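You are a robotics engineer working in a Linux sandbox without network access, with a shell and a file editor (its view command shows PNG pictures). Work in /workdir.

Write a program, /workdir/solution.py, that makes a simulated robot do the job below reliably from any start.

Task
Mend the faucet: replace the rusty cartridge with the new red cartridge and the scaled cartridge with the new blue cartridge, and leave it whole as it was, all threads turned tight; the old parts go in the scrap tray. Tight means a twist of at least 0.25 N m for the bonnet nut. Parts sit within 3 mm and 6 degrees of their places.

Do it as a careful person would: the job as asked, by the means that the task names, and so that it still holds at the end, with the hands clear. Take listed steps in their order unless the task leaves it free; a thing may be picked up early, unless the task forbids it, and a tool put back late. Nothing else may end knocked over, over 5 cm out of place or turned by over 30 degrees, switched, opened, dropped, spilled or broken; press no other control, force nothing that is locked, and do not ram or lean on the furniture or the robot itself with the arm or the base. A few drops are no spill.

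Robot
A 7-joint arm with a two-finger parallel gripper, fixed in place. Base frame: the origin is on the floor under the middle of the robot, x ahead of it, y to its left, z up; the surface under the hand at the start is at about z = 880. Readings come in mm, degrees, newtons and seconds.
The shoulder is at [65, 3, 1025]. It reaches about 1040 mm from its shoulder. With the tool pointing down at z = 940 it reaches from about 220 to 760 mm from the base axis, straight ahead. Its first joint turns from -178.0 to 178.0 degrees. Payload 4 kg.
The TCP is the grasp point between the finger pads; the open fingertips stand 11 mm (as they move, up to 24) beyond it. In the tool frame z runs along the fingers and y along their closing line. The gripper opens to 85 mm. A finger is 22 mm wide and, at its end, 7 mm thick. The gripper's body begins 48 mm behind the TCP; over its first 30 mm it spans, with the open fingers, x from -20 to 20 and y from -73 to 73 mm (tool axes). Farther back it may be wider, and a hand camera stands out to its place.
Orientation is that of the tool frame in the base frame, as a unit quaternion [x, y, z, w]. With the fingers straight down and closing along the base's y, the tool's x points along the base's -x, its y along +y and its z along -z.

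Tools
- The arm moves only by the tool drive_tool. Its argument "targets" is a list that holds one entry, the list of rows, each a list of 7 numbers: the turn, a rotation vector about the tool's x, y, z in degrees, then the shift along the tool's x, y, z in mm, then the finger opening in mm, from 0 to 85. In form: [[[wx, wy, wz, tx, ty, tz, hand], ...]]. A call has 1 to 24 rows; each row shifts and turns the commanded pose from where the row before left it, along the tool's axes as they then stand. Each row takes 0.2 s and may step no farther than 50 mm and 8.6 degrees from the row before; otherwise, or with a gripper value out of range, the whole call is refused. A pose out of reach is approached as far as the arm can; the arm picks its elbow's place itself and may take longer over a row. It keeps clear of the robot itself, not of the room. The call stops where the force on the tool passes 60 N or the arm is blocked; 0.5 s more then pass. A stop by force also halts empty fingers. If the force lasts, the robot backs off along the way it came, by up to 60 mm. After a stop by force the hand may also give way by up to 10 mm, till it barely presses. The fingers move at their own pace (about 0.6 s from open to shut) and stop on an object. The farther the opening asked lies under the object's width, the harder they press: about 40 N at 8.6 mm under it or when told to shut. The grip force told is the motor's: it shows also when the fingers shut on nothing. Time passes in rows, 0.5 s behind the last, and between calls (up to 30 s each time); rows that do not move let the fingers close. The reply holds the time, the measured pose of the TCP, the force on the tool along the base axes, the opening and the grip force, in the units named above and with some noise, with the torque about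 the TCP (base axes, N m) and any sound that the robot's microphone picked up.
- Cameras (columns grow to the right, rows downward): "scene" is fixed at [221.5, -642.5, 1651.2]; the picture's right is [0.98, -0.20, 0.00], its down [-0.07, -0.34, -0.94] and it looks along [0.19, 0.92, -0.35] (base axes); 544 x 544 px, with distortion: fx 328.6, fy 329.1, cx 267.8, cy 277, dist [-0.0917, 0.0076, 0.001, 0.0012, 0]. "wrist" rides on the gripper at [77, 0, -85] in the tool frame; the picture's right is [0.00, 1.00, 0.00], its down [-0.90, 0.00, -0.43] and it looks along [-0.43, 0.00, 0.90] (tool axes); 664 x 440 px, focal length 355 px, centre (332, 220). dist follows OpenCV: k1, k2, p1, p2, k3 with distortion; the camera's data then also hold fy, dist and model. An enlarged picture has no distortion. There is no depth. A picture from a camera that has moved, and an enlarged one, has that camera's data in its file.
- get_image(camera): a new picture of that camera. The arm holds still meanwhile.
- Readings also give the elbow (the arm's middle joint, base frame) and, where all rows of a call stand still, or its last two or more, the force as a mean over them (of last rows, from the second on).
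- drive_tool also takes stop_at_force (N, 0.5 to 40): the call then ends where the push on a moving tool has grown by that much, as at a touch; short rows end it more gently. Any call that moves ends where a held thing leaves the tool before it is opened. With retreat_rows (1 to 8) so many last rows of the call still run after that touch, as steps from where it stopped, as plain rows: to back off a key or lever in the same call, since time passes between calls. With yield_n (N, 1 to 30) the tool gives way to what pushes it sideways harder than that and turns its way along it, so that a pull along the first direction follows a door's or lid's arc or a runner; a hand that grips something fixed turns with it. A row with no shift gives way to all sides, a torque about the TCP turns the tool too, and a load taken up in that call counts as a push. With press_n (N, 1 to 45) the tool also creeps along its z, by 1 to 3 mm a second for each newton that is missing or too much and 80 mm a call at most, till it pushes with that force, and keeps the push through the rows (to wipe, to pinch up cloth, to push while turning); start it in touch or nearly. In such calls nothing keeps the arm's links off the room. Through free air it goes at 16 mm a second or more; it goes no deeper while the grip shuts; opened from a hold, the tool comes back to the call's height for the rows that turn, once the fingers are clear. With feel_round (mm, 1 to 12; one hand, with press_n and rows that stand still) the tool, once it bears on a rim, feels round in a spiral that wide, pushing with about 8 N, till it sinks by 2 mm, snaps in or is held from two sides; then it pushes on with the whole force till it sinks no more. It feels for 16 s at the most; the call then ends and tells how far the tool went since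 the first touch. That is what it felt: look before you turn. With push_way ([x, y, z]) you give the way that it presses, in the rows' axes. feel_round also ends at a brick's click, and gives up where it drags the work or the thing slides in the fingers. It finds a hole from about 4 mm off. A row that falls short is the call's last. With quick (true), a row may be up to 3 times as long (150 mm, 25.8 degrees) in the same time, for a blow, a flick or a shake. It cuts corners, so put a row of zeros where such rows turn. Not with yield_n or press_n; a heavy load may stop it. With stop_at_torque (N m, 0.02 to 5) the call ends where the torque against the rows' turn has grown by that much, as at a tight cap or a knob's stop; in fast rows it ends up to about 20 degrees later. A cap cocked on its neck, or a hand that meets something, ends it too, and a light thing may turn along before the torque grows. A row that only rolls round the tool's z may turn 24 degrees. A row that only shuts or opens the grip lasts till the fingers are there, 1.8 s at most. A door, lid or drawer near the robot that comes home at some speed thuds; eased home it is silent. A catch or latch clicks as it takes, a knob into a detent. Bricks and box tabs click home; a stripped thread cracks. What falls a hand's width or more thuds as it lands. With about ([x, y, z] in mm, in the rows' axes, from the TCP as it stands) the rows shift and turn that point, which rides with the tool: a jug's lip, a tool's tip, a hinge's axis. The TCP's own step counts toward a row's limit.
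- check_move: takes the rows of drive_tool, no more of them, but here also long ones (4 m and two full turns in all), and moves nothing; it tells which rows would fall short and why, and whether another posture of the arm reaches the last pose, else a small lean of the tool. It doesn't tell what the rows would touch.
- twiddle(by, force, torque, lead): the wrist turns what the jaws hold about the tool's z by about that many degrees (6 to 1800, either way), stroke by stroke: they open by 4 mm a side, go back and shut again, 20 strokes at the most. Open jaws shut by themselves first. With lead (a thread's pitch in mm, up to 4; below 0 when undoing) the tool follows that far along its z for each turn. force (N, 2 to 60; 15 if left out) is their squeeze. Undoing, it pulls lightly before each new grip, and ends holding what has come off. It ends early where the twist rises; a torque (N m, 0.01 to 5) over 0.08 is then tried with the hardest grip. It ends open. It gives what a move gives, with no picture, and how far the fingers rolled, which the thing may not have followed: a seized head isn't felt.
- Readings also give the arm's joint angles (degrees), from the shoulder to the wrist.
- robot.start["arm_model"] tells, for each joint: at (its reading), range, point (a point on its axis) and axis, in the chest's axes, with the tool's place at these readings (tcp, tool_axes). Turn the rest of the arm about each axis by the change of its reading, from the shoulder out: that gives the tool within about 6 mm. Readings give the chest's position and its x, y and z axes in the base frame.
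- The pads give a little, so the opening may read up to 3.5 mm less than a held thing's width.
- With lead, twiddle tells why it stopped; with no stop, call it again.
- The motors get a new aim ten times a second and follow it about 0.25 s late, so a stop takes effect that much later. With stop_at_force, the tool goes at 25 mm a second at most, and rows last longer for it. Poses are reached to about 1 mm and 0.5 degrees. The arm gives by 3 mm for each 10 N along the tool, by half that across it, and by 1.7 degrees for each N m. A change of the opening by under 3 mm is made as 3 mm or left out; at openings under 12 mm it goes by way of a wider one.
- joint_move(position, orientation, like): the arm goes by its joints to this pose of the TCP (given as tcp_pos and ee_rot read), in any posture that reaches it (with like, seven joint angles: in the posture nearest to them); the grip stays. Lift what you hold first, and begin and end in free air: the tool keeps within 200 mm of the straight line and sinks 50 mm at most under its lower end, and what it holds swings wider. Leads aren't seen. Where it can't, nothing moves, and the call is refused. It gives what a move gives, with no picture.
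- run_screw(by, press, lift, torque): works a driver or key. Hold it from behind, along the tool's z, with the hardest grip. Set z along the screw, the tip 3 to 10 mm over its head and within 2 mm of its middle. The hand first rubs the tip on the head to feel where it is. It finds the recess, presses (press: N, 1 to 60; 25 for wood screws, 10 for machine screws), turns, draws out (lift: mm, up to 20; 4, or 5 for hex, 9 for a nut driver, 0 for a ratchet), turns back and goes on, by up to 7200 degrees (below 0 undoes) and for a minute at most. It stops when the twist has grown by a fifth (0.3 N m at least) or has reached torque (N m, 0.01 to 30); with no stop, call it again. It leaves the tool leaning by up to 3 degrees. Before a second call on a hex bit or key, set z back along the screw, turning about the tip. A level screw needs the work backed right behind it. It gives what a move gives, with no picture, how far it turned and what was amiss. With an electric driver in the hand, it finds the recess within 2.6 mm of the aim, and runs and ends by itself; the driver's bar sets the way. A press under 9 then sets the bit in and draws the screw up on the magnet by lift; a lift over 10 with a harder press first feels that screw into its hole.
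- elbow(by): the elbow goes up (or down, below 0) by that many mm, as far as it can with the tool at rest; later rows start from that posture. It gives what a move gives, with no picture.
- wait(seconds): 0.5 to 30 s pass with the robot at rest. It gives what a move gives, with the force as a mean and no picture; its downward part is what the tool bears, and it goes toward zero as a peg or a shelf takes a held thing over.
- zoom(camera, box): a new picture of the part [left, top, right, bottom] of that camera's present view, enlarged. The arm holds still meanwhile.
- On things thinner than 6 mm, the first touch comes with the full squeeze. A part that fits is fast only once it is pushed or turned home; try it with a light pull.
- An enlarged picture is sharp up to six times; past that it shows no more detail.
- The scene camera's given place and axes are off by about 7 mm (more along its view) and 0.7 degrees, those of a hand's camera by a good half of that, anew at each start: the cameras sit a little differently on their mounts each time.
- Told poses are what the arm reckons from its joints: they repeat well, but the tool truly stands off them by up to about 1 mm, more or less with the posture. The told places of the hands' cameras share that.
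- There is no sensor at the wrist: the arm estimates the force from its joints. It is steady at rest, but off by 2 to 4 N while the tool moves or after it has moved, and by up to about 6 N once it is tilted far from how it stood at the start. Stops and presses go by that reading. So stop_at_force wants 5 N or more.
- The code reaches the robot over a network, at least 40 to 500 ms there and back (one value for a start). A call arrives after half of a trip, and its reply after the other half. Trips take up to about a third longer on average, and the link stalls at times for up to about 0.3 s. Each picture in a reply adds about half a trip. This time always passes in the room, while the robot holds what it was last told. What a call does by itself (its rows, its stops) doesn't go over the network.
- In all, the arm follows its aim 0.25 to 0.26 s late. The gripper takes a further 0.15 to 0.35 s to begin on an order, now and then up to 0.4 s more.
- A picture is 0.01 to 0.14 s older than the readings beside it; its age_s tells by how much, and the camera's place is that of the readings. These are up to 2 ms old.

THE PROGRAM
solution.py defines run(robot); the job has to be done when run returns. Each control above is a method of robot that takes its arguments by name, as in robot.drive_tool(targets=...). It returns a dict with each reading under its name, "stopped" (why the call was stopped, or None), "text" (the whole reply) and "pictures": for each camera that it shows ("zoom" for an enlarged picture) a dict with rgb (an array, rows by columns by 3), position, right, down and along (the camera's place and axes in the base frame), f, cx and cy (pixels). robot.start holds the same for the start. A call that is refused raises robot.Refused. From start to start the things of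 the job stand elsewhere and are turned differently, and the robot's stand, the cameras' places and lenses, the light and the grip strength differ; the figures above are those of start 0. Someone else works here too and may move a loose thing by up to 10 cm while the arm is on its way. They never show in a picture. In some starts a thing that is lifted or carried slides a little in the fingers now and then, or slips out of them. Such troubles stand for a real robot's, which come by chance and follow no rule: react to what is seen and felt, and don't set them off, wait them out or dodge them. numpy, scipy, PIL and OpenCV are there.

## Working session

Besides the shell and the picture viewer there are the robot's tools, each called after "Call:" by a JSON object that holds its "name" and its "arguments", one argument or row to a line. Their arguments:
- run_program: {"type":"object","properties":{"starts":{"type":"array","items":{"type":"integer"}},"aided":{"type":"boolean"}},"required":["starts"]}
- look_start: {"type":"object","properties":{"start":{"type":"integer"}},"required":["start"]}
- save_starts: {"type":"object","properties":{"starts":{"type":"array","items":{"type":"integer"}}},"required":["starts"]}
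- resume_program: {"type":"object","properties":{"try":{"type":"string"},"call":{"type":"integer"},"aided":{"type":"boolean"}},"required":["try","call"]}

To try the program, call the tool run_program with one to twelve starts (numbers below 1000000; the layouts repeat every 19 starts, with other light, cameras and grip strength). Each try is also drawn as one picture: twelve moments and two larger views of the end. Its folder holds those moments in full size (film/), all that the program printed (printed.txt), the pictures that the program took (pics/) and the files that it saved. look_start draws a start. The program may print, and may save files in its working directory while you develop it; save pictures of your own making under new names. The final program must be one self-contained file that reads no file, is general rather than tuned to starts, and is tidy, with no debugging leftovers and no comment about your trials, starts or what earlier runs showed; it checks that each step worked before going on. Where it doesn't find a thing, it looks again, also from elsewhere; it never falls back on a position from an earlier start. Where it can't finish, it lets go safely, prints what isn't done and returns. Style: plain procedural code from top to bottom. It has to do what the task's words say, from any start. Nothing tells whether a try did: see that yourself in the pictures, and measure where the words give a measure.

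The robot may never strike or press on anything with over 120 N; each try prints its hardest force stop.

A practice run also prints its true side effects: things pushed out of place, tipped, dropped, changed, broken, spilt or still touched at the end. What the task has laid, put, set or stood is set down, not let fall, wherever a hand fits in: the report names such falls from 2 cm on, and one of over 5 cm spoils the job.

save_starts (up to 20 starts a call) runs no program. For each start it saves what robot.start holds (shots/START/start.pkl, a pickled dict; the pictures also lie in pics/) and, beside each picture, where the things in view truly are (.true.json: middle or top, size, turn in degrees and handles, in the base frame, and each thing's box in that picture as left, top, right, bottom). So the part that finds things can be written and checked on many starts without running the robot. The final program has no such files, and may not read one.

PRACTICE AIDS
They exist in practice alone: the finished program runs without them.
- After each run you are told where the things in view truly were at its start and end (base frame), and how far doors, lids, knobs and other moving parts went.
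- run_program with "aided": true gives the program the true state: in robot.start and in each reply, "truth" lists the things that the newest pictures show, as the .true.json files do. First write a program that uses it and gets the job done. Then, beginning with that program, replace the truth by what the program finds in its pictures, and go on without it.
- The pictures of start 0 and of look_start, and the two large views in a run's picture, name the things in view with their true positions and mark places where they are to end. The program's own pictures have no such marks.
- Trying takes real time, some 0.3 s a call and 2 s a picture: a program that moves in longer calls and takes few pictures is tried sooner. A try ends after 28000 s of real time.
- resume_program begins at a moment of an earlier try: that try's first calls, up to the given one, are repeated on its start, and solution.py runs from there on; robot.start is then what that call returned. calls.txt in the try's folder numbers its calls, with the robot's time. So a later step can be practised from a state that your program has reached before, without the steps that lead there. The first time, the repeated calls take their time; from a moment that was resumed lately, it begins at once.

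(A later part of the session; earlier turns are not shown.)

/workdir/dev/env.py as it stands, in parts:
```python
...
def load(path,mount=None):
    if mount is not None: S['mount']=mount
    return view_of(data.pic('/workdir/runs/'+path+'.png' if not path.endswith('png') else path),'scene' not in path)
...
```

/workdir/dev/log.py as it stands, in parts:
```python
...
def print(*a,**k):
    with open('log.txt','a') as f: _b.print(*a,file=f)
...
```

View /workdir/v/z.png

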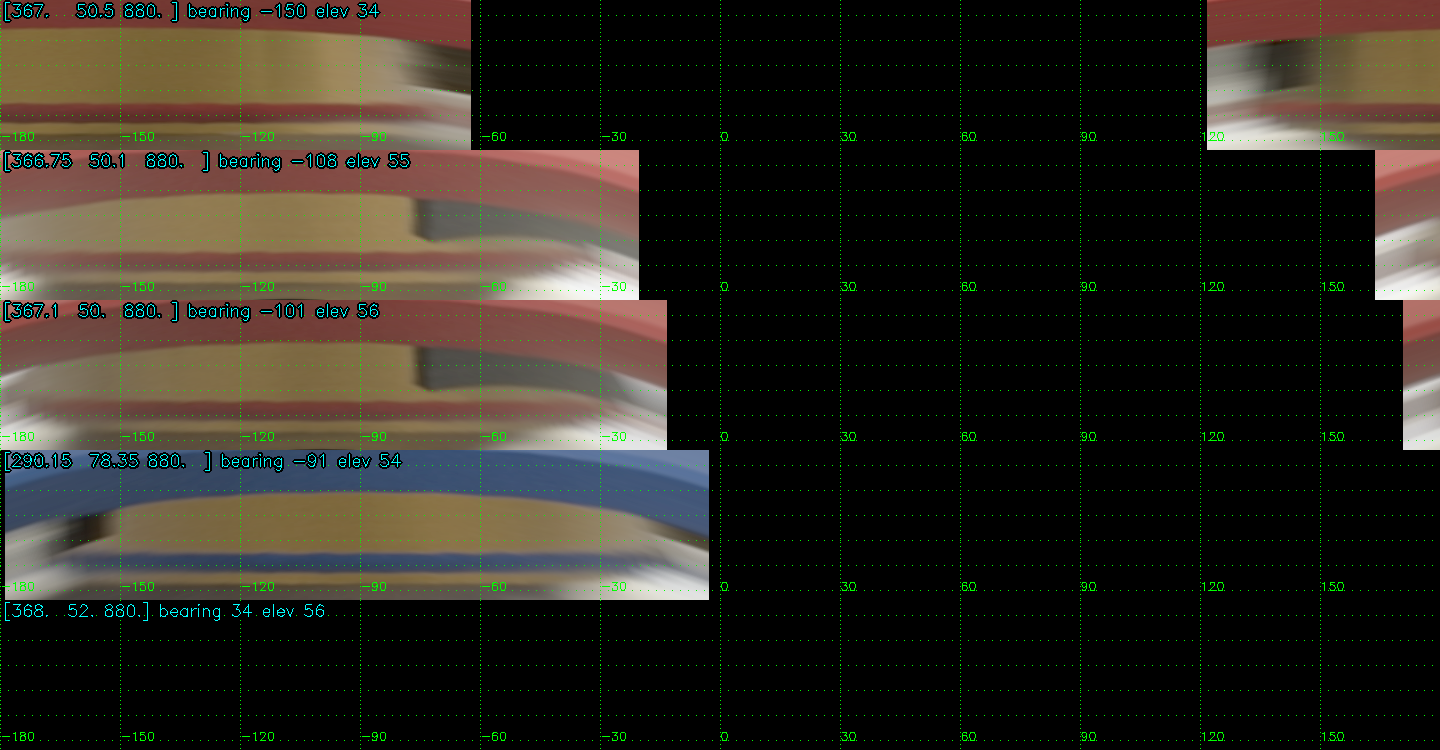

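```bash
cd /workdir; ls; ls src dev runs; cat src/a_head.py src/b_motion.py
```

```text
dev
pics
runs
shots
solution.py
src
start0
v
dev:
data.py
e1.py
e2.py
e3.py
e4.py
e5.py
e6.py
e7.py
e8.py
e9.py
env.py
lib0.py
log.py
mont.py
v0.py
x1.py
x2.py

runs:
002_start15
002_start17
003_start0
004_start0
005_start0
006_start0
007_start0
008_start0
009_start0
010_start0
011_start0
012_start0
015_start0
015_start1
015_start17
015_start18
015_start2
015_start26
016_start0
017_start1
017_start17
017_start18
017_start2
017_start26
018_start22

src:
a_head.py
b_motion.py
c_camera.py
d_faucet.py
e_fit.py
"""Mend the faucet: swap both cartridges, tighten the nuts, put the handles back.

Lengths are in mm and angles in degrees, in the robot's base frame. A hand's yaw is the
direction of the tool's x axis, which is the side that carries the camera.
"""
import cv2
import numpy as np
from scipy.optimize import least_squares, minimize
from scipy.spatial.transform import Rotation

UP = np.array([0.0, 0.0, 1.0])

# The arm.
SHOULDER = np.array([60.0, 0.0, 1025.0])
ARM_REACH = 722.0           # shoulder to wrist centre, short of the stretched arm
HAND_LENGTH = 310.0         # wrist centre to TCP
ROLL_RANGE = 158.0          # of the last joint, with a reserve
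TIP = 24.0                  # shut fingertips beyond the TCP

# The faucet. Heights count from the bench.
VALVE_SPACING = 203.2
CAP_HEIGHT = 143.5
CAP_RADIUS = 9.5

S = {}                      # latest readings and all that has been found so far


class Trouble(Exception):
    """A step that cannot be finished."""


# ---------------------------------------------------------------- geometry

def wrap(angle):
    return (angle + 180.0) % 360.0 - 180.0


def heading(angle):
    return np.array([np.cos(np.radians(angle)), np.sin(np.radians(angle)), 0.0])


def bearing(vector):
    return np.degrees(np.arctan2(vector[1], vector[0]))


def azimuth(point):
    return bearing(point - SHOULDER)


def at_height(point, z):
    return np.array([point[0], point[1], z], float)


def apart(a, b):
    """Distance as seen from above."""
    return float(np.hypot(a[0] - b[0], a[1] - b[1]))


def unit(vector):
    return vector / max(np.linalg.norm(vector), 1e-9)


def turn(rotvec):
    return Rotation.from_rotvec(rotvec, degrees=True).as_matrix()


def swing(a, b):
    """Rotation vector of the shortest turn from direction a to direction b."""
    axis = np.cross(a, b)
    return unit(axis) * np.degrees(np.arctan2(np.linalg.norm(axis), a @ b))


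def hand_axes(yaw, lean=(0.0, 0.0, 0.0)):
    """Tool axes for fingers down at this yaw, then leant by a rotation vector."""
    return turn(lean) @ np.column_stack([heading(yaw), heading(yaw - 90), -UP])


def yaw_and_lean(axes):
    lean = swing(-UP, axes[:, 2])
    return bearing(turn(-lean) @ axes[:, 0]), lean


def ceiling(point, axes):
    """Highest TCP over this point that the arm reaches with these tool axes."""
    wrist = point - HAND_LENGTH * axes[:, 2]
    room = ARM_REACH ** 2 - apart(wrist, SHOULDER) ** 2
    return SHOULDER[2] + np.sign(room) * np.sqrt(abs(room)) + HAND_LENGTH * axes[2, 2]


# ---------------------------------------------------------------- motion

def note(reply):
    S['p'] = np.array(reply['tcp_pos'], float)
    S['R'] = Rotation.from_quat(reply['ee_rot']).as_matrix()
    S['force'] = np.array(reply['force'], float)
    S['torque'] = np.array(reply['wrist_torque'], float)
    S['width'] = reply['grip_width']
    S['joints'] = np.array(reply['joint angles'], float)
    return reply


def drive(rows, **options):
    """Send rows of turn and shift with the present grip, until they end or are stopped."""
    rows = [[float(x) for x in row] + [float(S['grip'])] for row in rows]
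    for first in range(0, len(rows), 24):
        reply = note(S['robot'].drive_tool(targets=[rows[first:first + 24]], **options))
        if reply['stopped']:
            break
    return reply


def rest(rows=2):
    return drive([[0] * 6] * rows)


def poses_between(p0, R0, p1, R1, step=40.0):
    """Poses along a straight line; the hand rolls the way that keeps the last joint in range."""
    (yaw0, lean0), (yaw1, lean1) = yaw_and_lean(R0), yaw_and_lean(R1)
    drift = wrap(S['joints'][6] - yaw_and_lean(S['R'])[0] + azimuth(S['p']))
    joint0, joint1 = wrap(yaw0 - azimuth(p0) + drift), wrap(yaw1 - azimuth(p1) + drift)
    roll = joint1 - joint0 + wrap(azimuth(p1) - azimuth(p0))
    if abs(wrap(roll)) < 10:
        roll = wrap(roll)
    count = int(max(1, np.ceil(np.linalg.norm(p1 - p0) / step),
                    np.ceil((abs(roll) + np.linalg.norm(lean1 - lean0)) / 8.2)))
    return [(p0 + (p1 - p0) * k, hand_axes(yaw0 + roll * k, lean0 + (lean1 - lean0) * k))
            for k in np.arange(1, count + 1) / count]


def follow(poses, **options):
    rows, p, R = [], S['p'], S['R']
    for q, Q in poses:
        rows.append([*Rotation.from_matrix(R.T @ Q).as_rotvec(degrees=True), *(R.T @ (q - p))])
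        p, R = q, Q
    return drive(rows, **options)


def move(p, R=None, step=40.0, **options):
    R = S['R'] if R is None else R
    return follow(poses_between(S['p'], S['R'], np.array(p, float), R, step), **options)


def settle(p, R):
    """Move, and take out what error is left."""
    for _ in range(3):
        move(p, R)
        tilt = Rotation.from_matrix(S['R'].T @ R).magnitude()
        if np.linalg.norm(S['p'] - p) < 0.35 and np.degrees(tilt) < 0.3:
            break


def set_grip(opening):
    """Open or shut, wait till the fingers stand, and tell their opening."""
    S['grip'] = opening
    rest(1)
    for _ in range(5):
        before = S['width']
        rest(2)
        if abs(S['width'] - before) < 0.6:
            break
    return S['width']


def swing_to(p, R):
    """Go there by the joints, into the plain posture with the elbow on top."""
    like = [azimuth(p), 10, 0, 75, 0, 95, wrap(yaw_and_lean(R)[0] - azimuth(p))]
    note(S['robot'].joint_move(position=[float(x) for x in p], like=[float(x) for x in like],
                               orientation=[float(x) for x in Rotation.from_matrix(R).as_quat()]))
```

```bash
cd /workdir; cat src/c_camera.py src/d_faucet.py src/e_fit.py
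```

```text
# ---------------------------------------------------------------- cameras

def view_of(picture, on_hand):
    view = {'rgb': picture['rgb'], 'dist': picture.get('dist'),
            'f': np.array([picture['f'], picture.get('fy', picture['f'])]),
            'c': np.array([picture['cx'], picture['cy']]) - 0.5,
            'told_p': np.array(picture['position'], float),
            'told_R': np.column_stack([picture['right'], picture['down'], picture['along']])}
    return mounted(view, S['mount'] if on_hand else np.zeros(6))


def mounted(view, mount):
    """The view with its told pose corrected by a turn and a shift in the camera's axes."""
    return dict(view, R=view['told_R'] @ turn(mount[:3]), p=view['told_p'] + view['told_R'] @ mount[3:])


def look(camera='wrist'):
    return view_of(S['robot'].get_image(camera=camera)['pictures'][camera], camera == 'wrist')


def project(view, points):
    local = (np.asarray(points, float) - view['p']) @ view['R']
    xy = local[..., :2] / np.maximum(local[..., 2:], 1.0)
    if view['dist'] is not None:
        k1, k2, p1, p2, k3 = view['dist']
        x, y = np.moveaxis(np.clip(xy, -1.5, 1.5), -1, 0)
        r = x * x + y * y
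        gain = 1 + r * (k1 + r * (k2 + r * k3))
        xy = np.stack([x * gain + 2 * p1 * x * y + p2 * (r + 2 * x * x),
                       y * gain + 2 * p2 * x * y + p1 * (r + 2 * y * y)], -1)
    return xy * view['f'] + view['c']


def on_plane(view, pixels, z):
    """Where the rays through these pixels meet the level z."""
    xy = (np.reshape(pixels, (-1, 2)) - view['c']) / view['f']
    if view['dist'] is not None and len(xy):
        xy = cv2.undistortPoints(xy[:, None], np.eye(3), np.asarray(view['dist'], float))[:, 0]
    rays = np.column_stack([xy, np.ones(len(xy))]) @ view['R'].T
    points = view['p'] + rays * ((z - view['p'][2]) / np.minimum(rays[:, 2:], -1e-3))
    return points.reshape(np.shape(pixels)[:-1] + (3,))


def in_picture(view, pixels, margin=2):
    size = np.array(view['rgb'].shape[1::-1])
    return np.all((pixels >= margin) & (pixels <= size - 1 - margin), axis=-1)


def sample(image, pixels):
    flat = np.asarray(pixels, np.float32).reshape(-1, 2)
    padded = np.pad(flat, ((0, 512 - len(flat) % 512), (0, 0))).reshape(-1, 512, 2)
    values = cv2.remap(image, padded, None, cv2.INTER_LINEAR).reshape((-1,) + image.shape[2:])
    return values[:len(flat)].reshape(np.shape(pixels)[:-1] + image.shape[2:])


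def level_grid(centre, half, pitch):
    """Points of a level square; rows run along y and columns along x."""
    steps = np.arange(-round(half / pitch), round(half / pitch) + 1) * pitch
    x, y = np.meshgrid(steps, steps)
    return centre + np.stack([x, y, 0 * x], -1)


def tint(rgb, colour):
    """How strongly each pixel shows the colour, whatever its brightness."""
    r, g, b = np.moveaxis(rgb.astype(np.float32), -1, 0)
    if colour == 'red':
        excess = r - g - 1.5 * np.maximum(g - b, 0) - np.maximum(b - g, 0)
    elif colour == 'blue':
        excess = np.minimum(b - r, 2 * (b - g))
    else:
        excess = np.minimum(g - b, 4 * (r - g) + 20)
    return 3 * excess / (r + g + b + 60)


def peaks(image, floor, count, spacing=5):
    """Columns, rows and heights of the highest local maxima."""
    rows, columns = np.nonzero((image >= cv2.dilate(image, np.ones((spacing, spacing)))) & (image > floor))
    order = np.argsort(-image[rows, columns])[:count]
    return np.column_stack([columns[order], rows[order]]), image[rows[order], columns[order]]


# ---------------------------------------------------------------- finding the faucet

def guess_faucet(view):
    """Places of the red and the blue cap in a far view: a valve's spacing apart, on a dark stand."""
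    z = S['bench'] + CAP_HEIGHT
    spots = {}
    for colour in ('red', 'blue'):
        shade = tint(view['rgb'], colour)
        around = cv2.medianBlur(np.clip(shade * 100 + 100, 0, 255).astype(np.uint8), 21) / np.float32(100) - 1
        pixels, heights = peaks(cv2.GaussianBlur(shade, (0, 0), 1.2) - around, 0.2, 400)
        spots[colour] = [(point, min(height, 0.6)) for point, height in zip(on_plane(view, pixels, z), heights)
                         if apart(point, SHOULDER) < 800][:40]
    light = cv2.GaussianBlur(view['rgb'][..., 0].astype(np.float32), (0, 0), 0.7)
    guesses = []
    for hot, redness in spots['red']:
        for cold, blueness in spots['blue']:
            error = apart(hot, cold) - VALVE_SPACING
            if abs(error) > 25:
                continue
            line = at_height((hot + cold) / 2, S['bench']) + np.linspace(-120, 120, 25)[:, None] * unit(hot - cold)
            near = np.cross(UP, unit(hot - cold))
            near *= np.sign(near @ (view['p'] - hot))
            wall = project(view, np.stack([line + 38 * near + height * UP for height in (15, 25, 35)]))
            bench = project(view, np.stack([line + out * near for out in (70, 85)]))
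            if in_picture(view, wall).all():
                dark = 1 - np.median(sample(light, wall)) / max(np.median(sample(light, bench)), 1)
                score = np.sqrt(redness * blueness) * np.exp(-(error / 16) ** 2 / 2) * max(dark, 0) ** 2
                guesses.append((score, hot, cold))
    return [guess[1:] for guess in sorted(guesses, key=lambda guess: -guess[0]) if guess[0] > 0.08]


def find_disc(view, near, radius, colour, reach):
    """Middle of the level coloured disc of this radius that lies within reach of a point, or None."""
    pitch = 0.25 if reach < 20 else 0.5
    grid = level_grid(near, reach + 2 * radius, pitch)
    shade = cv2.GaussianBlur(sample(tint(view['rgb'], colour), project(view, grid)), (0, 0), 0.4 / pitch)
    distance = np.linalg.norm(level_grid(np.zeros(3), radius + 4, pitch), axis=-1)
    inner, outer = distance < radius - 1, (distance > radius + 1) & (distance < radius + 4)
    kernel = (inner / inner.sum() - outer / outer.sum()).astype(np.float32)
    pixels, _ = peaks(cv2.filter2D(shade, -1, kernel), 0.15, 5, int(radius / pitch))
    for column, row in pixels:
        distance = np.linalg.norm(grid - grid[row, column], axis=-1)
        low = np.median(shade[(distance > radius + 1.5) & (distance < radius + 4)])
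        high = np.median(shade[distance < radius - 1.5])
        weight = np.clip((shade - low) / max(high - low, 1e-3) * 2.5 - 0.75, 0, 1) * (distance < radius + 2.5)
        area = weight.sum() * pitch ** 2 / (np.pi * radius ** 2)
        if 0.75 < area < 1.3:
            middle = (grid * weight[..., None]).sum((0, 1)) / weight.sum()
            rim = np.array([middle + (radius + 1) * heading(angle) for angle in range(0, 360, 45)])
            if apart(middle, near) < reach and in_picture(view, project(view, rim)).all():
                return middle
    return None


# ---------------------------------------------------------------- fitting outlines

# A shape is a stack of drums (from, to, radius), with further circles (height, radius) on it.
CARTRIDGE = {'drums': [(0.3, 26, 10.9), (26.3, 34.5, 15.0), (34.5, 67.8, 4.8)], 'circles': [(69, 3.8)]}
NUT = {'drums': [(0.5, 25.5, 21.3)], 'circles': [(26, 5.5)]}
HANDLE = {'drums': [(0, 24, 14.2)], 'circles': [(28.3, CAP_RADIUS)], 'rounded': True}
SEAT = {'drums': [(0, 25.5, 16.8)], 'circles': [(26, 12.6)]}


def edge_field(view, blur):
    """Thin edges as doubled-angle vectors, blurred so that a clear edge reads 1 along its line."""
    if 'edges' not in view:
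        light = cv2.GaussianBlur(np.sqrt(view['rgb'].astype(np.float32) + 8), (0, 0), 1.2)
        dx, dy = cv2.Sobel(light, -1, 1, 0) / 8, cv2.Sobel(light, -1, 0, 1) / 8
        field = np.dstack([(dx * dx - dy * dy).mean(-1), (2 * dx * dy).mean(-1)])
        size = np.linalg.norm(field, axis=-1) + 1e-9
        half = np.arctan2(field[..., 1], field[..., 0]) / 2
        across = np.dstack([np.cos(half), np.sin(half)])
        pixels = np.dstack(np.meshgrid(np.arange(size.shape[1]), np.arange(size.shape[0])))
        crest = (size >= sample(size, pixels + across)) & (size > sample(size, pixels - across))
        weight = crest * size / (size + 0.06 ** 2) * np.abs(across).max(-1) ** -1
        view['edges'] = {0: (field * (weight / size)[..., None]).astype(np.float32)}
    blur = round(blur * 2) / 2
    if blur not in view['edges']:
        view['edges'][blur] = cv2.GaussianBlur(view['edges'][0], (0, 0), blur) * np.float32(2.5 * blur)
    return view['edges'][blur]


def outline(shape, eye):
    """Points and tangents of the shape's edges that show from the eye, all in the shape's axes."""
    points, tangents = [], []
    circles = list(shape['circles'])
    for low, high, radius in shape['drums']:
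        circles += [(low, radius), (high, radius)]
        graze = np.degrees(np.arccos(min(radius / max(np.hypot(eye[0], eye[1]), 1e-6), 1.0)))
        heights = np.arange(low + 1, high, 2.0 * np.linalg.norm(eye) / max(np.hypot(eye[0], eye[1]), 1.0))
        for side in (-graze, graze) if graze > 30 else ():
            points.append(radius * heading(bearing(eye) + side) + heights[:, None] * UP)
            tangents.append(np.tile(UP, (len(heights), 1)))
    for height, radius in circles:
        angles = np.linspace(0, 2 * np.pi, int(radius * 2.5) + 12, endpoint=False)
        ring = np.column_stack([np.cos(angles), np.sin(angles), 0 * angles])
        if shape.get('rounded') and height == shape['drums'][-1][1]:
            ring = ring[ring @ unit(eye * [1, 1, 0]) < 0.25 + (eye[2] > 0.97 * np.linalg.norm(eye))]
        points.append(radius * ring + height * UP)
        tangents.append(np.cross(UP, ring))
    for start, end in shape.get('lines', ()):
        line = np.linspace(start, end, int(np.linalg.norm(np.subtract(end, start)) / 2) + 2)
        points.append(line)
        tangents.append(np.tile(unit(line[-1] - line[0]), (len(line), 1)))
    points, tangents = np.vstack(points), np.vstack(tangents)
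    sight = (eye - points) / np.linalg.norm(eye - points, axis=1, keepdims=True)
    rays = points[:, None] + np.arange(0.8, 75, 1.2)[:, None] * sight[:, None]
    out = np.hypot(rays[..., 0], rays[..., 1])
    shows = np.ones(len(points), bool)
    for low, high, radius in shape['drums']:
        shows &= ~((out < radius - 0.25) & (rays[..., 2] > low + 0.1) & (rays[..., 2] < high - 0.1)).any(1)
    return points[shows], tangents[shows]


def behind_fingers(view, points):
    """Which points the hand's own fingers hide."""
    p, R, width = view['hand']
    eye, local = (view['p'] - p) @ R, (points - p) @ R
    rays = local[:, None] + np.linspace(0, 0.6, 50)[:, None] * (eye - local)[:, None]
    x, y, z = np.abs(rays[..., 0]), np.abs(rays[..., 1]) - width / 2, rays[..., 2]
    tip = fingertip(width)
    pad = (x < 12) & (y > -0.5) & (y < 15) & (z < tip + 1)
    link = (x < 20) & (y > 2) & (y < 45) & (z < tip - 36)
    return (pad | link).any(1)


def fingertip(width):
    """How far the fingertips stand beyond the TCP at this opening."""
    return TIP - 13 * (width / 85) ** 2.4


def seen_outline(view, shape, foot, axes):
    """The outline in the base frame, without what the fingers hide or the picture cuts off."""
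    points, tangents = outline(shape, (view['p'] - foot) @ axes)
    points, tangents = foot + points @ axes.T, tangents @ axes.T
    shows = in_picture(view, project(view, points), 4)
    if 'hand' in view:
        shows &= ~behind_fingers(view, points)
    return points[shows], tangents[shows]


def agreement(view, points, tangents, slack):
    """Share of an outline that lies on edges of its own direction, within about `slack` mm."""
    pixels = project(view, points)
    along = project(view, points + 0.5 * tangents) - pixels
    x, y = along[..., 0], along[..., 1]
    wanted = np.stack([y * y - x * x, -2 * x * y], -1) / (x * x + y * y + 1e-9)[..., None]
    depth = (points.reshape(-1, 3)[0] - view['p']) @ view['R'][:, 2]
    field = edge_field(view, max(1.0, slack * view['f'][0] / depth))
    return np.clip((sample(field, pixels) * wanted).sum(-1), -0.5, 1).mean(-1)


def fit_level(view, shape, foot, axes, reach):
    """Slide the shape on its level to where its outline fits the picture best: foot and share."""
    share = 0.0
    for half, pitch in ((reach, max(0.5, reach / 30)), (1.5, 0.25), (0.4, 0.1)):
        points, tangents = seen_outline(view, shape, foot, axes)
        if len(points) < 20:
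            return foot, 0.0
        shifts = level_grid(np.zeros(3), half, pitch).reshape(-1, 3)
        shares = agreement(view, points + shifts[:, None], tangents, max(0.3, 0.8 * pitch))
        foot, share = foot + shifts[shares.argmax()], float(shares.max())
    return foot, share
```

```bash
cd /workdir; cat dev/log.py dev/x1.py dev/env.py dev/data.py dev/mont.py; echo ------; cat dev/x2.py
```

```text
import builtins as _b
def print(*a,**k):
    with open('log.txt','a') as f: _b.print(*a,file=f)
np.set_printoptions(precision=2,suppress=True,linewidth=200)
import pickle
def run(robot):
    S.update(robot=robot, mount=np.zeros(6), bench=880.0, grip=85)
    note(robot.start)
    g=guess_faucet(view_of(robot.start['pictures']['scene'],False))
    hot,cold=g[0]; print(hot,cold)
    move(at_height(S['p'],max(S['p'][2],min(1200,ceiling(S['p'],S['R'])))))
    u=bearing(hot-cold); mid=(hot+cold)/2
    V={'red':hot,'blue':cold}; obs=[]
    def see(reach):
        v=look()
        for c in V:
            m=find_disc(v,V[c],CAP_RADIUS,c,reach)
            print(np.round(S['p']),round(yaw_and_lean(S['R'])[0]),c,None if m is None else np.round(m,2),S['joints'])
            if m is not None:
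                obs.append((c,{k:x for k,x in v.items() if k!='rgb'},project(v,m))); 
                if reach>20: V[c]=m
    p=at_height(cold+(hot-cold)*0.3,1200); R=hand_axes(u-90)
    p[2]=min(1200,ceiling(p,R)); swing_to(p,R); see(60)
    move(p,hand_axes(u)); see(15)
    move(p,hand_axes(u+90)); see(15)
    cold=V['blue']; hot=V['red']; az=azimuth(cold)
    for z,As in ((1130,(120,0,-120)),(1052,(-120,0,120))):
        for a in As:
            move(at_height(cold,z),hand_axes(az+a)); see(15)
    move(at_height(cold,1125)); az=azimuth(hot)
    move(at_height(hot-(hot-cold)*0.25,1125),hand_axes(az+120))
    move(at_height(hot,1075),hand_axes(az+120))
    for a in (120,0,-120):
        move(at_height(hot,1052),hand_axes(az+a)); see(15)
    pickle.dump(obs,open('obs.pkl','wb'))
    print('grip',set_grip(0))
    for i in range(3):
        move(at_height(hot,1056)); rest(3); print(S['p'],S['force'])
        r=move(at_height(hot,1035),step=2,stop_at_force=6); print('touch',S['p'],S['force'],r['stopped']); rest(3); print(S['p'],S['force'])
        look()
    move(at_height(hot,1075))
    print([ (t['name'],t['centre']) for t in robot.start.get('truth',[]) if 'nut' in t['name']])
import sys,glob,pickle,json; sys.path.insert(0,'/workdir/dev')
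from PIL import Image
import data
exec(''.join(open(f).read() for f in sorted(glob.glob('/workdir/src/[a-y]_*.py'))))
np.set_printoptions(precision=2,suppress=True,linewidth=200)
M0=np.array([-0.22+0.08,-0.17-0.08,-0.69,0.48,-0.83,-0.58])
S.update(mount=M0,bench=880.0)
def load(path,mount=None):
    if mount is not None: S['mount']=mount
    return view_of(data.pic('/workdir/runs/'+path+'.png' if not path.endswith('png') else path),'scene' not in path)
def sheet(ims,cols,out='/workdir/v/z.png',maxw=2000):
    h=max(i.shape[0] for i in ims); w=max(i.shape[1] for i in ims)
    W=np.zeros((h*((len(ims)+cols-1)//cols),w*cols,3),np.uint8)
    for k,i in enumerate(ims): W[h*(k//cols):h*(k//cols)+i.shape[0],w*(k%cols):w*(k%cols)+i.shape[1]]=i
    if W.shape[1]>maxw: W=cv2.resize(W,(maxw,W.shape[0]*maxw//W.shape[1]),interpolation=cv2.INTER_AREA)
    Image.fromarray(W).save(out)
def side_view(v,foot,h0,h1,half=30,pitch=0.1):
    "the picture laid on the upright plane through the axis, facing the camera"
    s=unit(np.cross(UP,v['p']-foot))
    a=np.arange(-half,half,pitch); h=np.arange(h1,h0,-pitch)
    G=foot+a[None,:,None]*s+h[:,None,None]*UP
    im=sample(v['rgb'],project(v,G)).copy()
    im=(255*(im/255.)**0.7).astype(np.uint8)
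    for x in range(-half+5,half,5):
        c=int((x+half)/pitch); im[::6,c]=(0,255,0)
    for z in range(int(np.ceil(h0/5))*5,int(h1),5):
        r=int((h1-z)/pitch); 
        if r<im.shape[0]: im[r,::6]=(0,255,0); cv2.putText(im,str(z),(2,r-2),0,0.45,(0,255,255))
    return im
def hand_of(v,width):
    # tool pose from the told camera pose
    Rc=np.array([[0,-0.9032,-0.4292],[1,0,0],[0,-0.4292,0.9032]])
    R=v['told_R']@Rc.T
    return (v['told_p']-R@np.array([77,0,-85.]),R,width)
def draw(v,shape,foot,axes,im=None,col=(0,255,0),k=1):
    im=cv2.resize(v['rgb'],None,fx=k,fy=k,interpolation=cv2.INTER_CUBIC) if im is None else im
    pts,_=seen_outline(v,shape,foot,axes)
    for u in project(v,pts): cv2.circle(im,(int((u[0]+.5)*k*16-8),int((u[1]+.5)*k*16-8)),20,col,-1,cv2.LINE_AA,4)
    return im
def label(im,t): cv2.putText(im,t,(3,16),0,0.55,(0,0,0),3); cv2.putText(im,t,(3,16),0,0.55,(0,255,255),1); return im
import os
if os.path.exists('/workdir/v/z.png'): os.remove('/workdir/v/z.png')
import pickle, json, numpy as np, glob, os
from PIL import Image
def start(s):
    d=pickle.load(open(f'/workdir/shots/{s}/start.pkl','rb'))
    T={}
    for c in ('scene','wrist'):
        for t in json.load(open(f'/workdir/shots/{s}/pics/000_{c}.true.json'))['things']:
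            T.setdefault(t['name'],[])
            if not any(t.get('centre')==u.get('centre') for u in T[t['name']]): T[t['name']].append(t)
    return d,T
def valves(T):
    out={}
    for k in ('hot','cold'):
        h=np.array(T[k+' lever handle'][0]['centre'])
        out[k]=min((np.array(n['centre']) for n in T['bonnet nut']),key=lambda n:np.linalg.norm(n-h))
    return out
def pic(path):
    d=json.load(open(path.replace('.png','.json')))
    d={k:(np.array(v) if isinstance(v,list) else v) for k,v in d.items()}
    d['rgb']=np.array(Image.open(path).convert('RGB'))
    return d
import sys,glob
from PIL import Image, ImageDraw
out=sys.argv[1]; cols=int(sys.argv[2]); fs=sys.argv[3:]
ims=[Image.open(f).convert('RGB') for f in fs]
w=max(i.width for i in ims); h=max(i.height for i in ims)
W=Image.new('RGB',(w*cols,h*((len(ims)+cols-1)//cols)))
for i,(im,f) in enumerate(zip(ims,fs)):
    ImageDraw.Draw(im).text((3,3),f.replace('runs/','').replace('pics/',''),fill=(0,255,0))
    W.paste(im,(w*(i%cols),h*(i//cols)))
if W.width>2000: W=W.resize((2000,W.height*2000//W.width),Image.LANCZOS)
W.save(out)
------
def run(robot):
    S.update(robot=robot, mount=np.zeros(6), bench=880.0, grip=85)
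    note(robot.start)
    sc=view_of(robot.start['pictures']['scene'],False)
    p=np.array([420,-60,1180.]); b=bearing(sc['p']-p)
    swing_to(p,hand_axes(b))
    def shot(P,half):
        u=project(sc,P); h=half*sc['f'][0]/((P-sc['p'])@sc['R'][:,2])
        robot.zoom(camera='scene',box=[int(u[0]-h),int(u[1]-h),int(u[0]+h),int(u[1]+h)])
        print(S['p'],S['R'].tolist(),S['width'])
    for g in (85,43,0):
        set_grip(g); shot(p+70*UP,150)
    move(p,hand_axes(b+90)); shot(p+70*UP,150)
    move(p,hand_axes(b+90,-30*heading(b+90))); shot(p+70*UP,150)
    move(p,hand_axes(b+90))
    move(p,hand_axes(b,-30*heading(b+90))); set_grip(56); shot(p+70*UP,150)
```

View /workdir/start0/pics/000_scene.png

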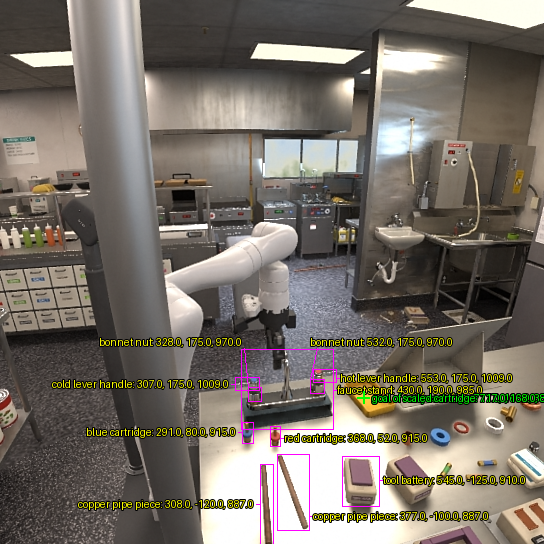

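View /workdir/start0/pics/000_wrist.png

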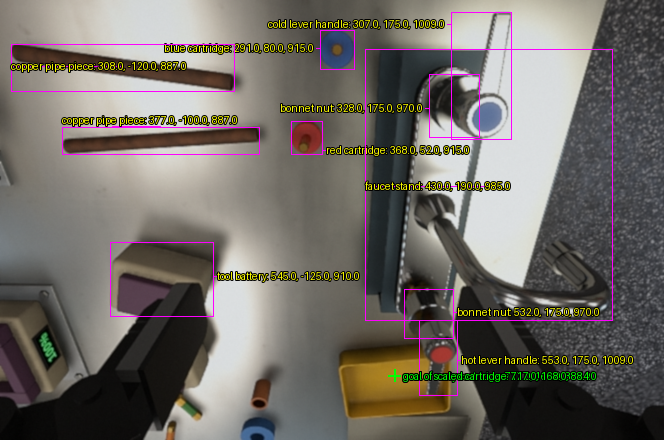

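```bash
cd /workdir; cat dev/v0.py | head -150; ls runs/017_start1 runs/017_start1/pics | head -60; python3 -c "
import json
d=json.load(open('shots/0/pics/000_scene.true.json'))
for t in d['things']: print(t)
print({k:v for k,v in d.items() if k!='things'})
"
```

```text
import numpy as np, cv2
from scipy.spatial.transform import Rotation as Rot
def make_view(p):
    R=np.column_stack([p['right'],p['down'],p['along']])
    return dict(rgb=p['rgb'],R=R,p=np.array(p['position'],float),f=p['f'],fy=p.get('fy',p['f']),c=np.array([p['cx'],p['cy']]),dist=p.get('dist'))
def project(v,P):
    q=(np.asarray(P,float)-v['p'])@v['R']
    xy=q[...,:2]/np.maximum(q[...,2:],1.0)
    if v['dist'] is not None:
        k1,k2,p1,p2,k3=v['dist']; xy=np.clip(xy,-1.5,1.5); x,y=xy[...,0],xy[...,1]; r=x*x+y*y; s=1+r*(k1+r*(k2+r*k3))
        xy=np.stack([x*s+2*p1*x*y+p2*(r+2*x*x),y*s+p1*(r+2*y*y)+2*p2*x*y],-1)
    return xy*[v['f'],v['fy']]+v['c']
def on_plane(v,uv,z):
    xy=(np.asarray(uv,float).reshape(-1,2)-v['c'])/[v['f'],v['fy']]
    if v['dist'] is not None:
        xy=cv2.undistortPoints(xy[:,None],np.eye(3),np.asarray(v['dist'],float))[:,0]
    d=np.column_stack([xy,np.ones(len(xy))])@v['R'].T
    return (v['p']+d*((z-v['p'][2])/np.minimum(d[:,2],-1e-3))[:,None]).reshape(np.shape(uv)[:-1]+(3,))
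def sample(im,uv):
    uv=np.asarray(uv,np.float32); sh=uv.shape[:-1]
    m=uv.reshape(-1,sh[-1],2)
    return cv2.remap(im,m,None,cv2.INTER_LINEAR,borderValue=0).reshape(sh+im.shape[2:])
def tint(rgb,name):
    r,g,b=np.moveaxis(rgb.astype(np.float32),-1,0)
    s=r+g+b+60
    if name=='red': return 3*(r-g-1.5*np.maximum(g-b,0)-np.maximum(b-g,0))/s
    if name=='blue': return 3*np.minimum(b-r,2*(b-g))/s
def peaks(m,n,floor):
    top=(m>=cv2.dilate(m,np.ones((5,5))))&(m>floor)
    y,x=np.nonzero(top); o=np.argsort(-m[y,x])[:n]
    return np.column_stack([x[o],y[o]]).astype(float),m[y[o],x[o]]
def faucet_guesses(v):
    spots={}
    for name in ('red','blue'):
        t=tint(v['rgb'],name)
        m=cv2.GaussianBlur(t,(0,0),1.2)-cv2.medianBlur(np.clip(t*100+100,0,255).astype(np.uint8),21)/np.float32(100)+1
        uv,s=peaks(m,400,0.1); P=on_plane(v,uv,1023.5)
        ok=np.hypot(P[:,0],P[:,1])<800
        spots[name]=list(zip(P[ok],s[ok]))[:40]
    grey=cv2.GaussianBlur(v['rgb'].astype(np.float32),(0,0),0.7)
    out=[]
    for h,sh in spots['red']:
        for c,sc in spots['blue']:
            d=np.linalg.norm(h-c)
            if abs(d-204)>25: continue
            u=(h-c)/d; w=np.array([-u[1],u[0],0]); m=(h+c)/2
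            side=np.sign((v['p']-m)@w)
            t=np.linspace(-120,120,25)[:,None]
            wall=sample(grey,project(v,np.stack([m+t*u+side*w*38+[0,0,z-1023.5] for z in (895,905,915)])))
            bench=sample(grey,project(v,np.stack([m+t*u+side*w*k+[0,0,880-1023.5] for k in (70,85)])))
            dark=1-np.median(wall[...,0])/max(np.median(bench[...,0]),1)
            teal=np.median((wall[...,1]-wall[...,0])/(wall.sum(-1)+30))-np.median((bench[...,1]-bench[...,0])/(bench.sum(-1)+30))
            out.append((min(sh,.6)**.5*min(sc,.6)**.5*np.exp(-((d-204)/16)**2/2)*max(dark,0)**2,h,c,sh,sc,d,dark,teal))
    return sorted(out,key=lambda o:-o[0])
runs/017_start1:
calls.txt
film
film.png
log.txt
obs.pkl
pics
printed.txt
solution.py

runs/017_start1/pics:
000_scene.json
000_scene.png
000_wrist.json
000_wrist.png
003_wrist.json
003_wrist.png
006_wrist.json
006_wrist.png
008_wrist.json
008_wrist.png
011_wrist.json
011_wrist.png
013_wrist.json
013_wrist.png
016_wrist.json
016_wrist.png
018_wrist.json
018_wrist.png
021_wrist.json
021_wrist.png
023_wrist.json
023_wrist.png
029_wrist.json
029_wrist.png
032_wrist.json
032_wrist.png
034_wrist.json
034_wrist.png
043_wrist.json
043_wrist.png
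049_wrist.json
049_wrist.png
055_wrist.json
055_wrist.png
{'name': 'red cartridge', 'centre': [368.0, 52.0, 915.0], 'size': [30.0, 30.0, 69.0], 'yaw': 35.0, 'tilt': 0, 'foot_top_z': [880.0, 949.0], 'box': [270, 426, 280, 446]}
{'name': 'blue cartridge', 'centre': [291.0, 80.0, 915.0], 'size': [30.0, 30.0, 69.0], 'yaw': 96.0, 'tilt': 0, 'foot_top_z': [880.0, 949.0], 'box': [242, 422, 253, 443]}
{'name': 'bonnet nut', 'centre': [532.0, 175.0, 970.0], 'size': [43.0, 43.0, 26.0], 'yaw': -180.0, 'tilt': 0, 'foot_top_z': [957.0, 983.0], 'box': [310, 379, 324, 393]}
{'name': 'hot lever handle', 'centre': [553.0, 175.0, 1009.0], 'size': [73.0, 29.0, 28.0], 'yaw': -180.0, 'tilt': 0, 'foot_top_z': [995.0, 1024.0], 'box': [313, 369, 336, 382]}
{'name': 'bonnet nut', 'centre': [328.0, 175.0, 970.0], 'size': [43.0, 43.0, 26.0], 'yaw': -180.0, 'tilt': 0, 'foot_top_z': [957.0, 983.0], 'box': [248, 387, 261, 401]}
{'name': 'cold lever handle', 'centre': [307.0, 175.0, 1009.0], 'size': [73.0, 29.0, 28.0], 'yaw': -180.0, 'tilt': 0, 'foot_top_z': [995.0, 1024.0], 'box': [235, 377, 259, 390]}
{'name': 'faucet scrap', 'top': [717.0, 168.0, 884.0], 'size': [104.0, 144.0], 'yaw': -172.0}
{'name': 'faucet stand', 'centre': [430.0, 190.0, 985.0], 'size': [280.0, 141.0, 211.0], 'yaw': -180.0, 'tilt': 0, 'foot_top_z': [880.0, 1091.0], 'box': [241, 349, 333, 429]}
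{'name': 'copper pipe piece', 'centre': [377.0, -100.0, 887.0], 'size': [200.0, 16.0, 16.0], 'yaw': 94.0, 'tilt': 22, 'foot_top_z': [877.0, 898.0], 'box': [277, 454, 309, 530]}
{'name': 'copper pipe piece', 'centre': [308.0, -120.0, 887.0], 'size': [200.0, 16.0, 16.0], 'yaw': 83.0, 'tilt': 22, 'foot_top_z': [877.0, 898.0], 'box': [260, 464, 273, 546]}
{'name': 'tool battery', 'centre': [545.0, -125.0, 910.0], 'size': [70.0, 100.0, 61.0], 'yaw': -17.0, 'tilt': 0, 'foot_top_z': [880.0, 941.0], 'box': [342, 456, 379, 506]}
{'time_s': 0.0}
```

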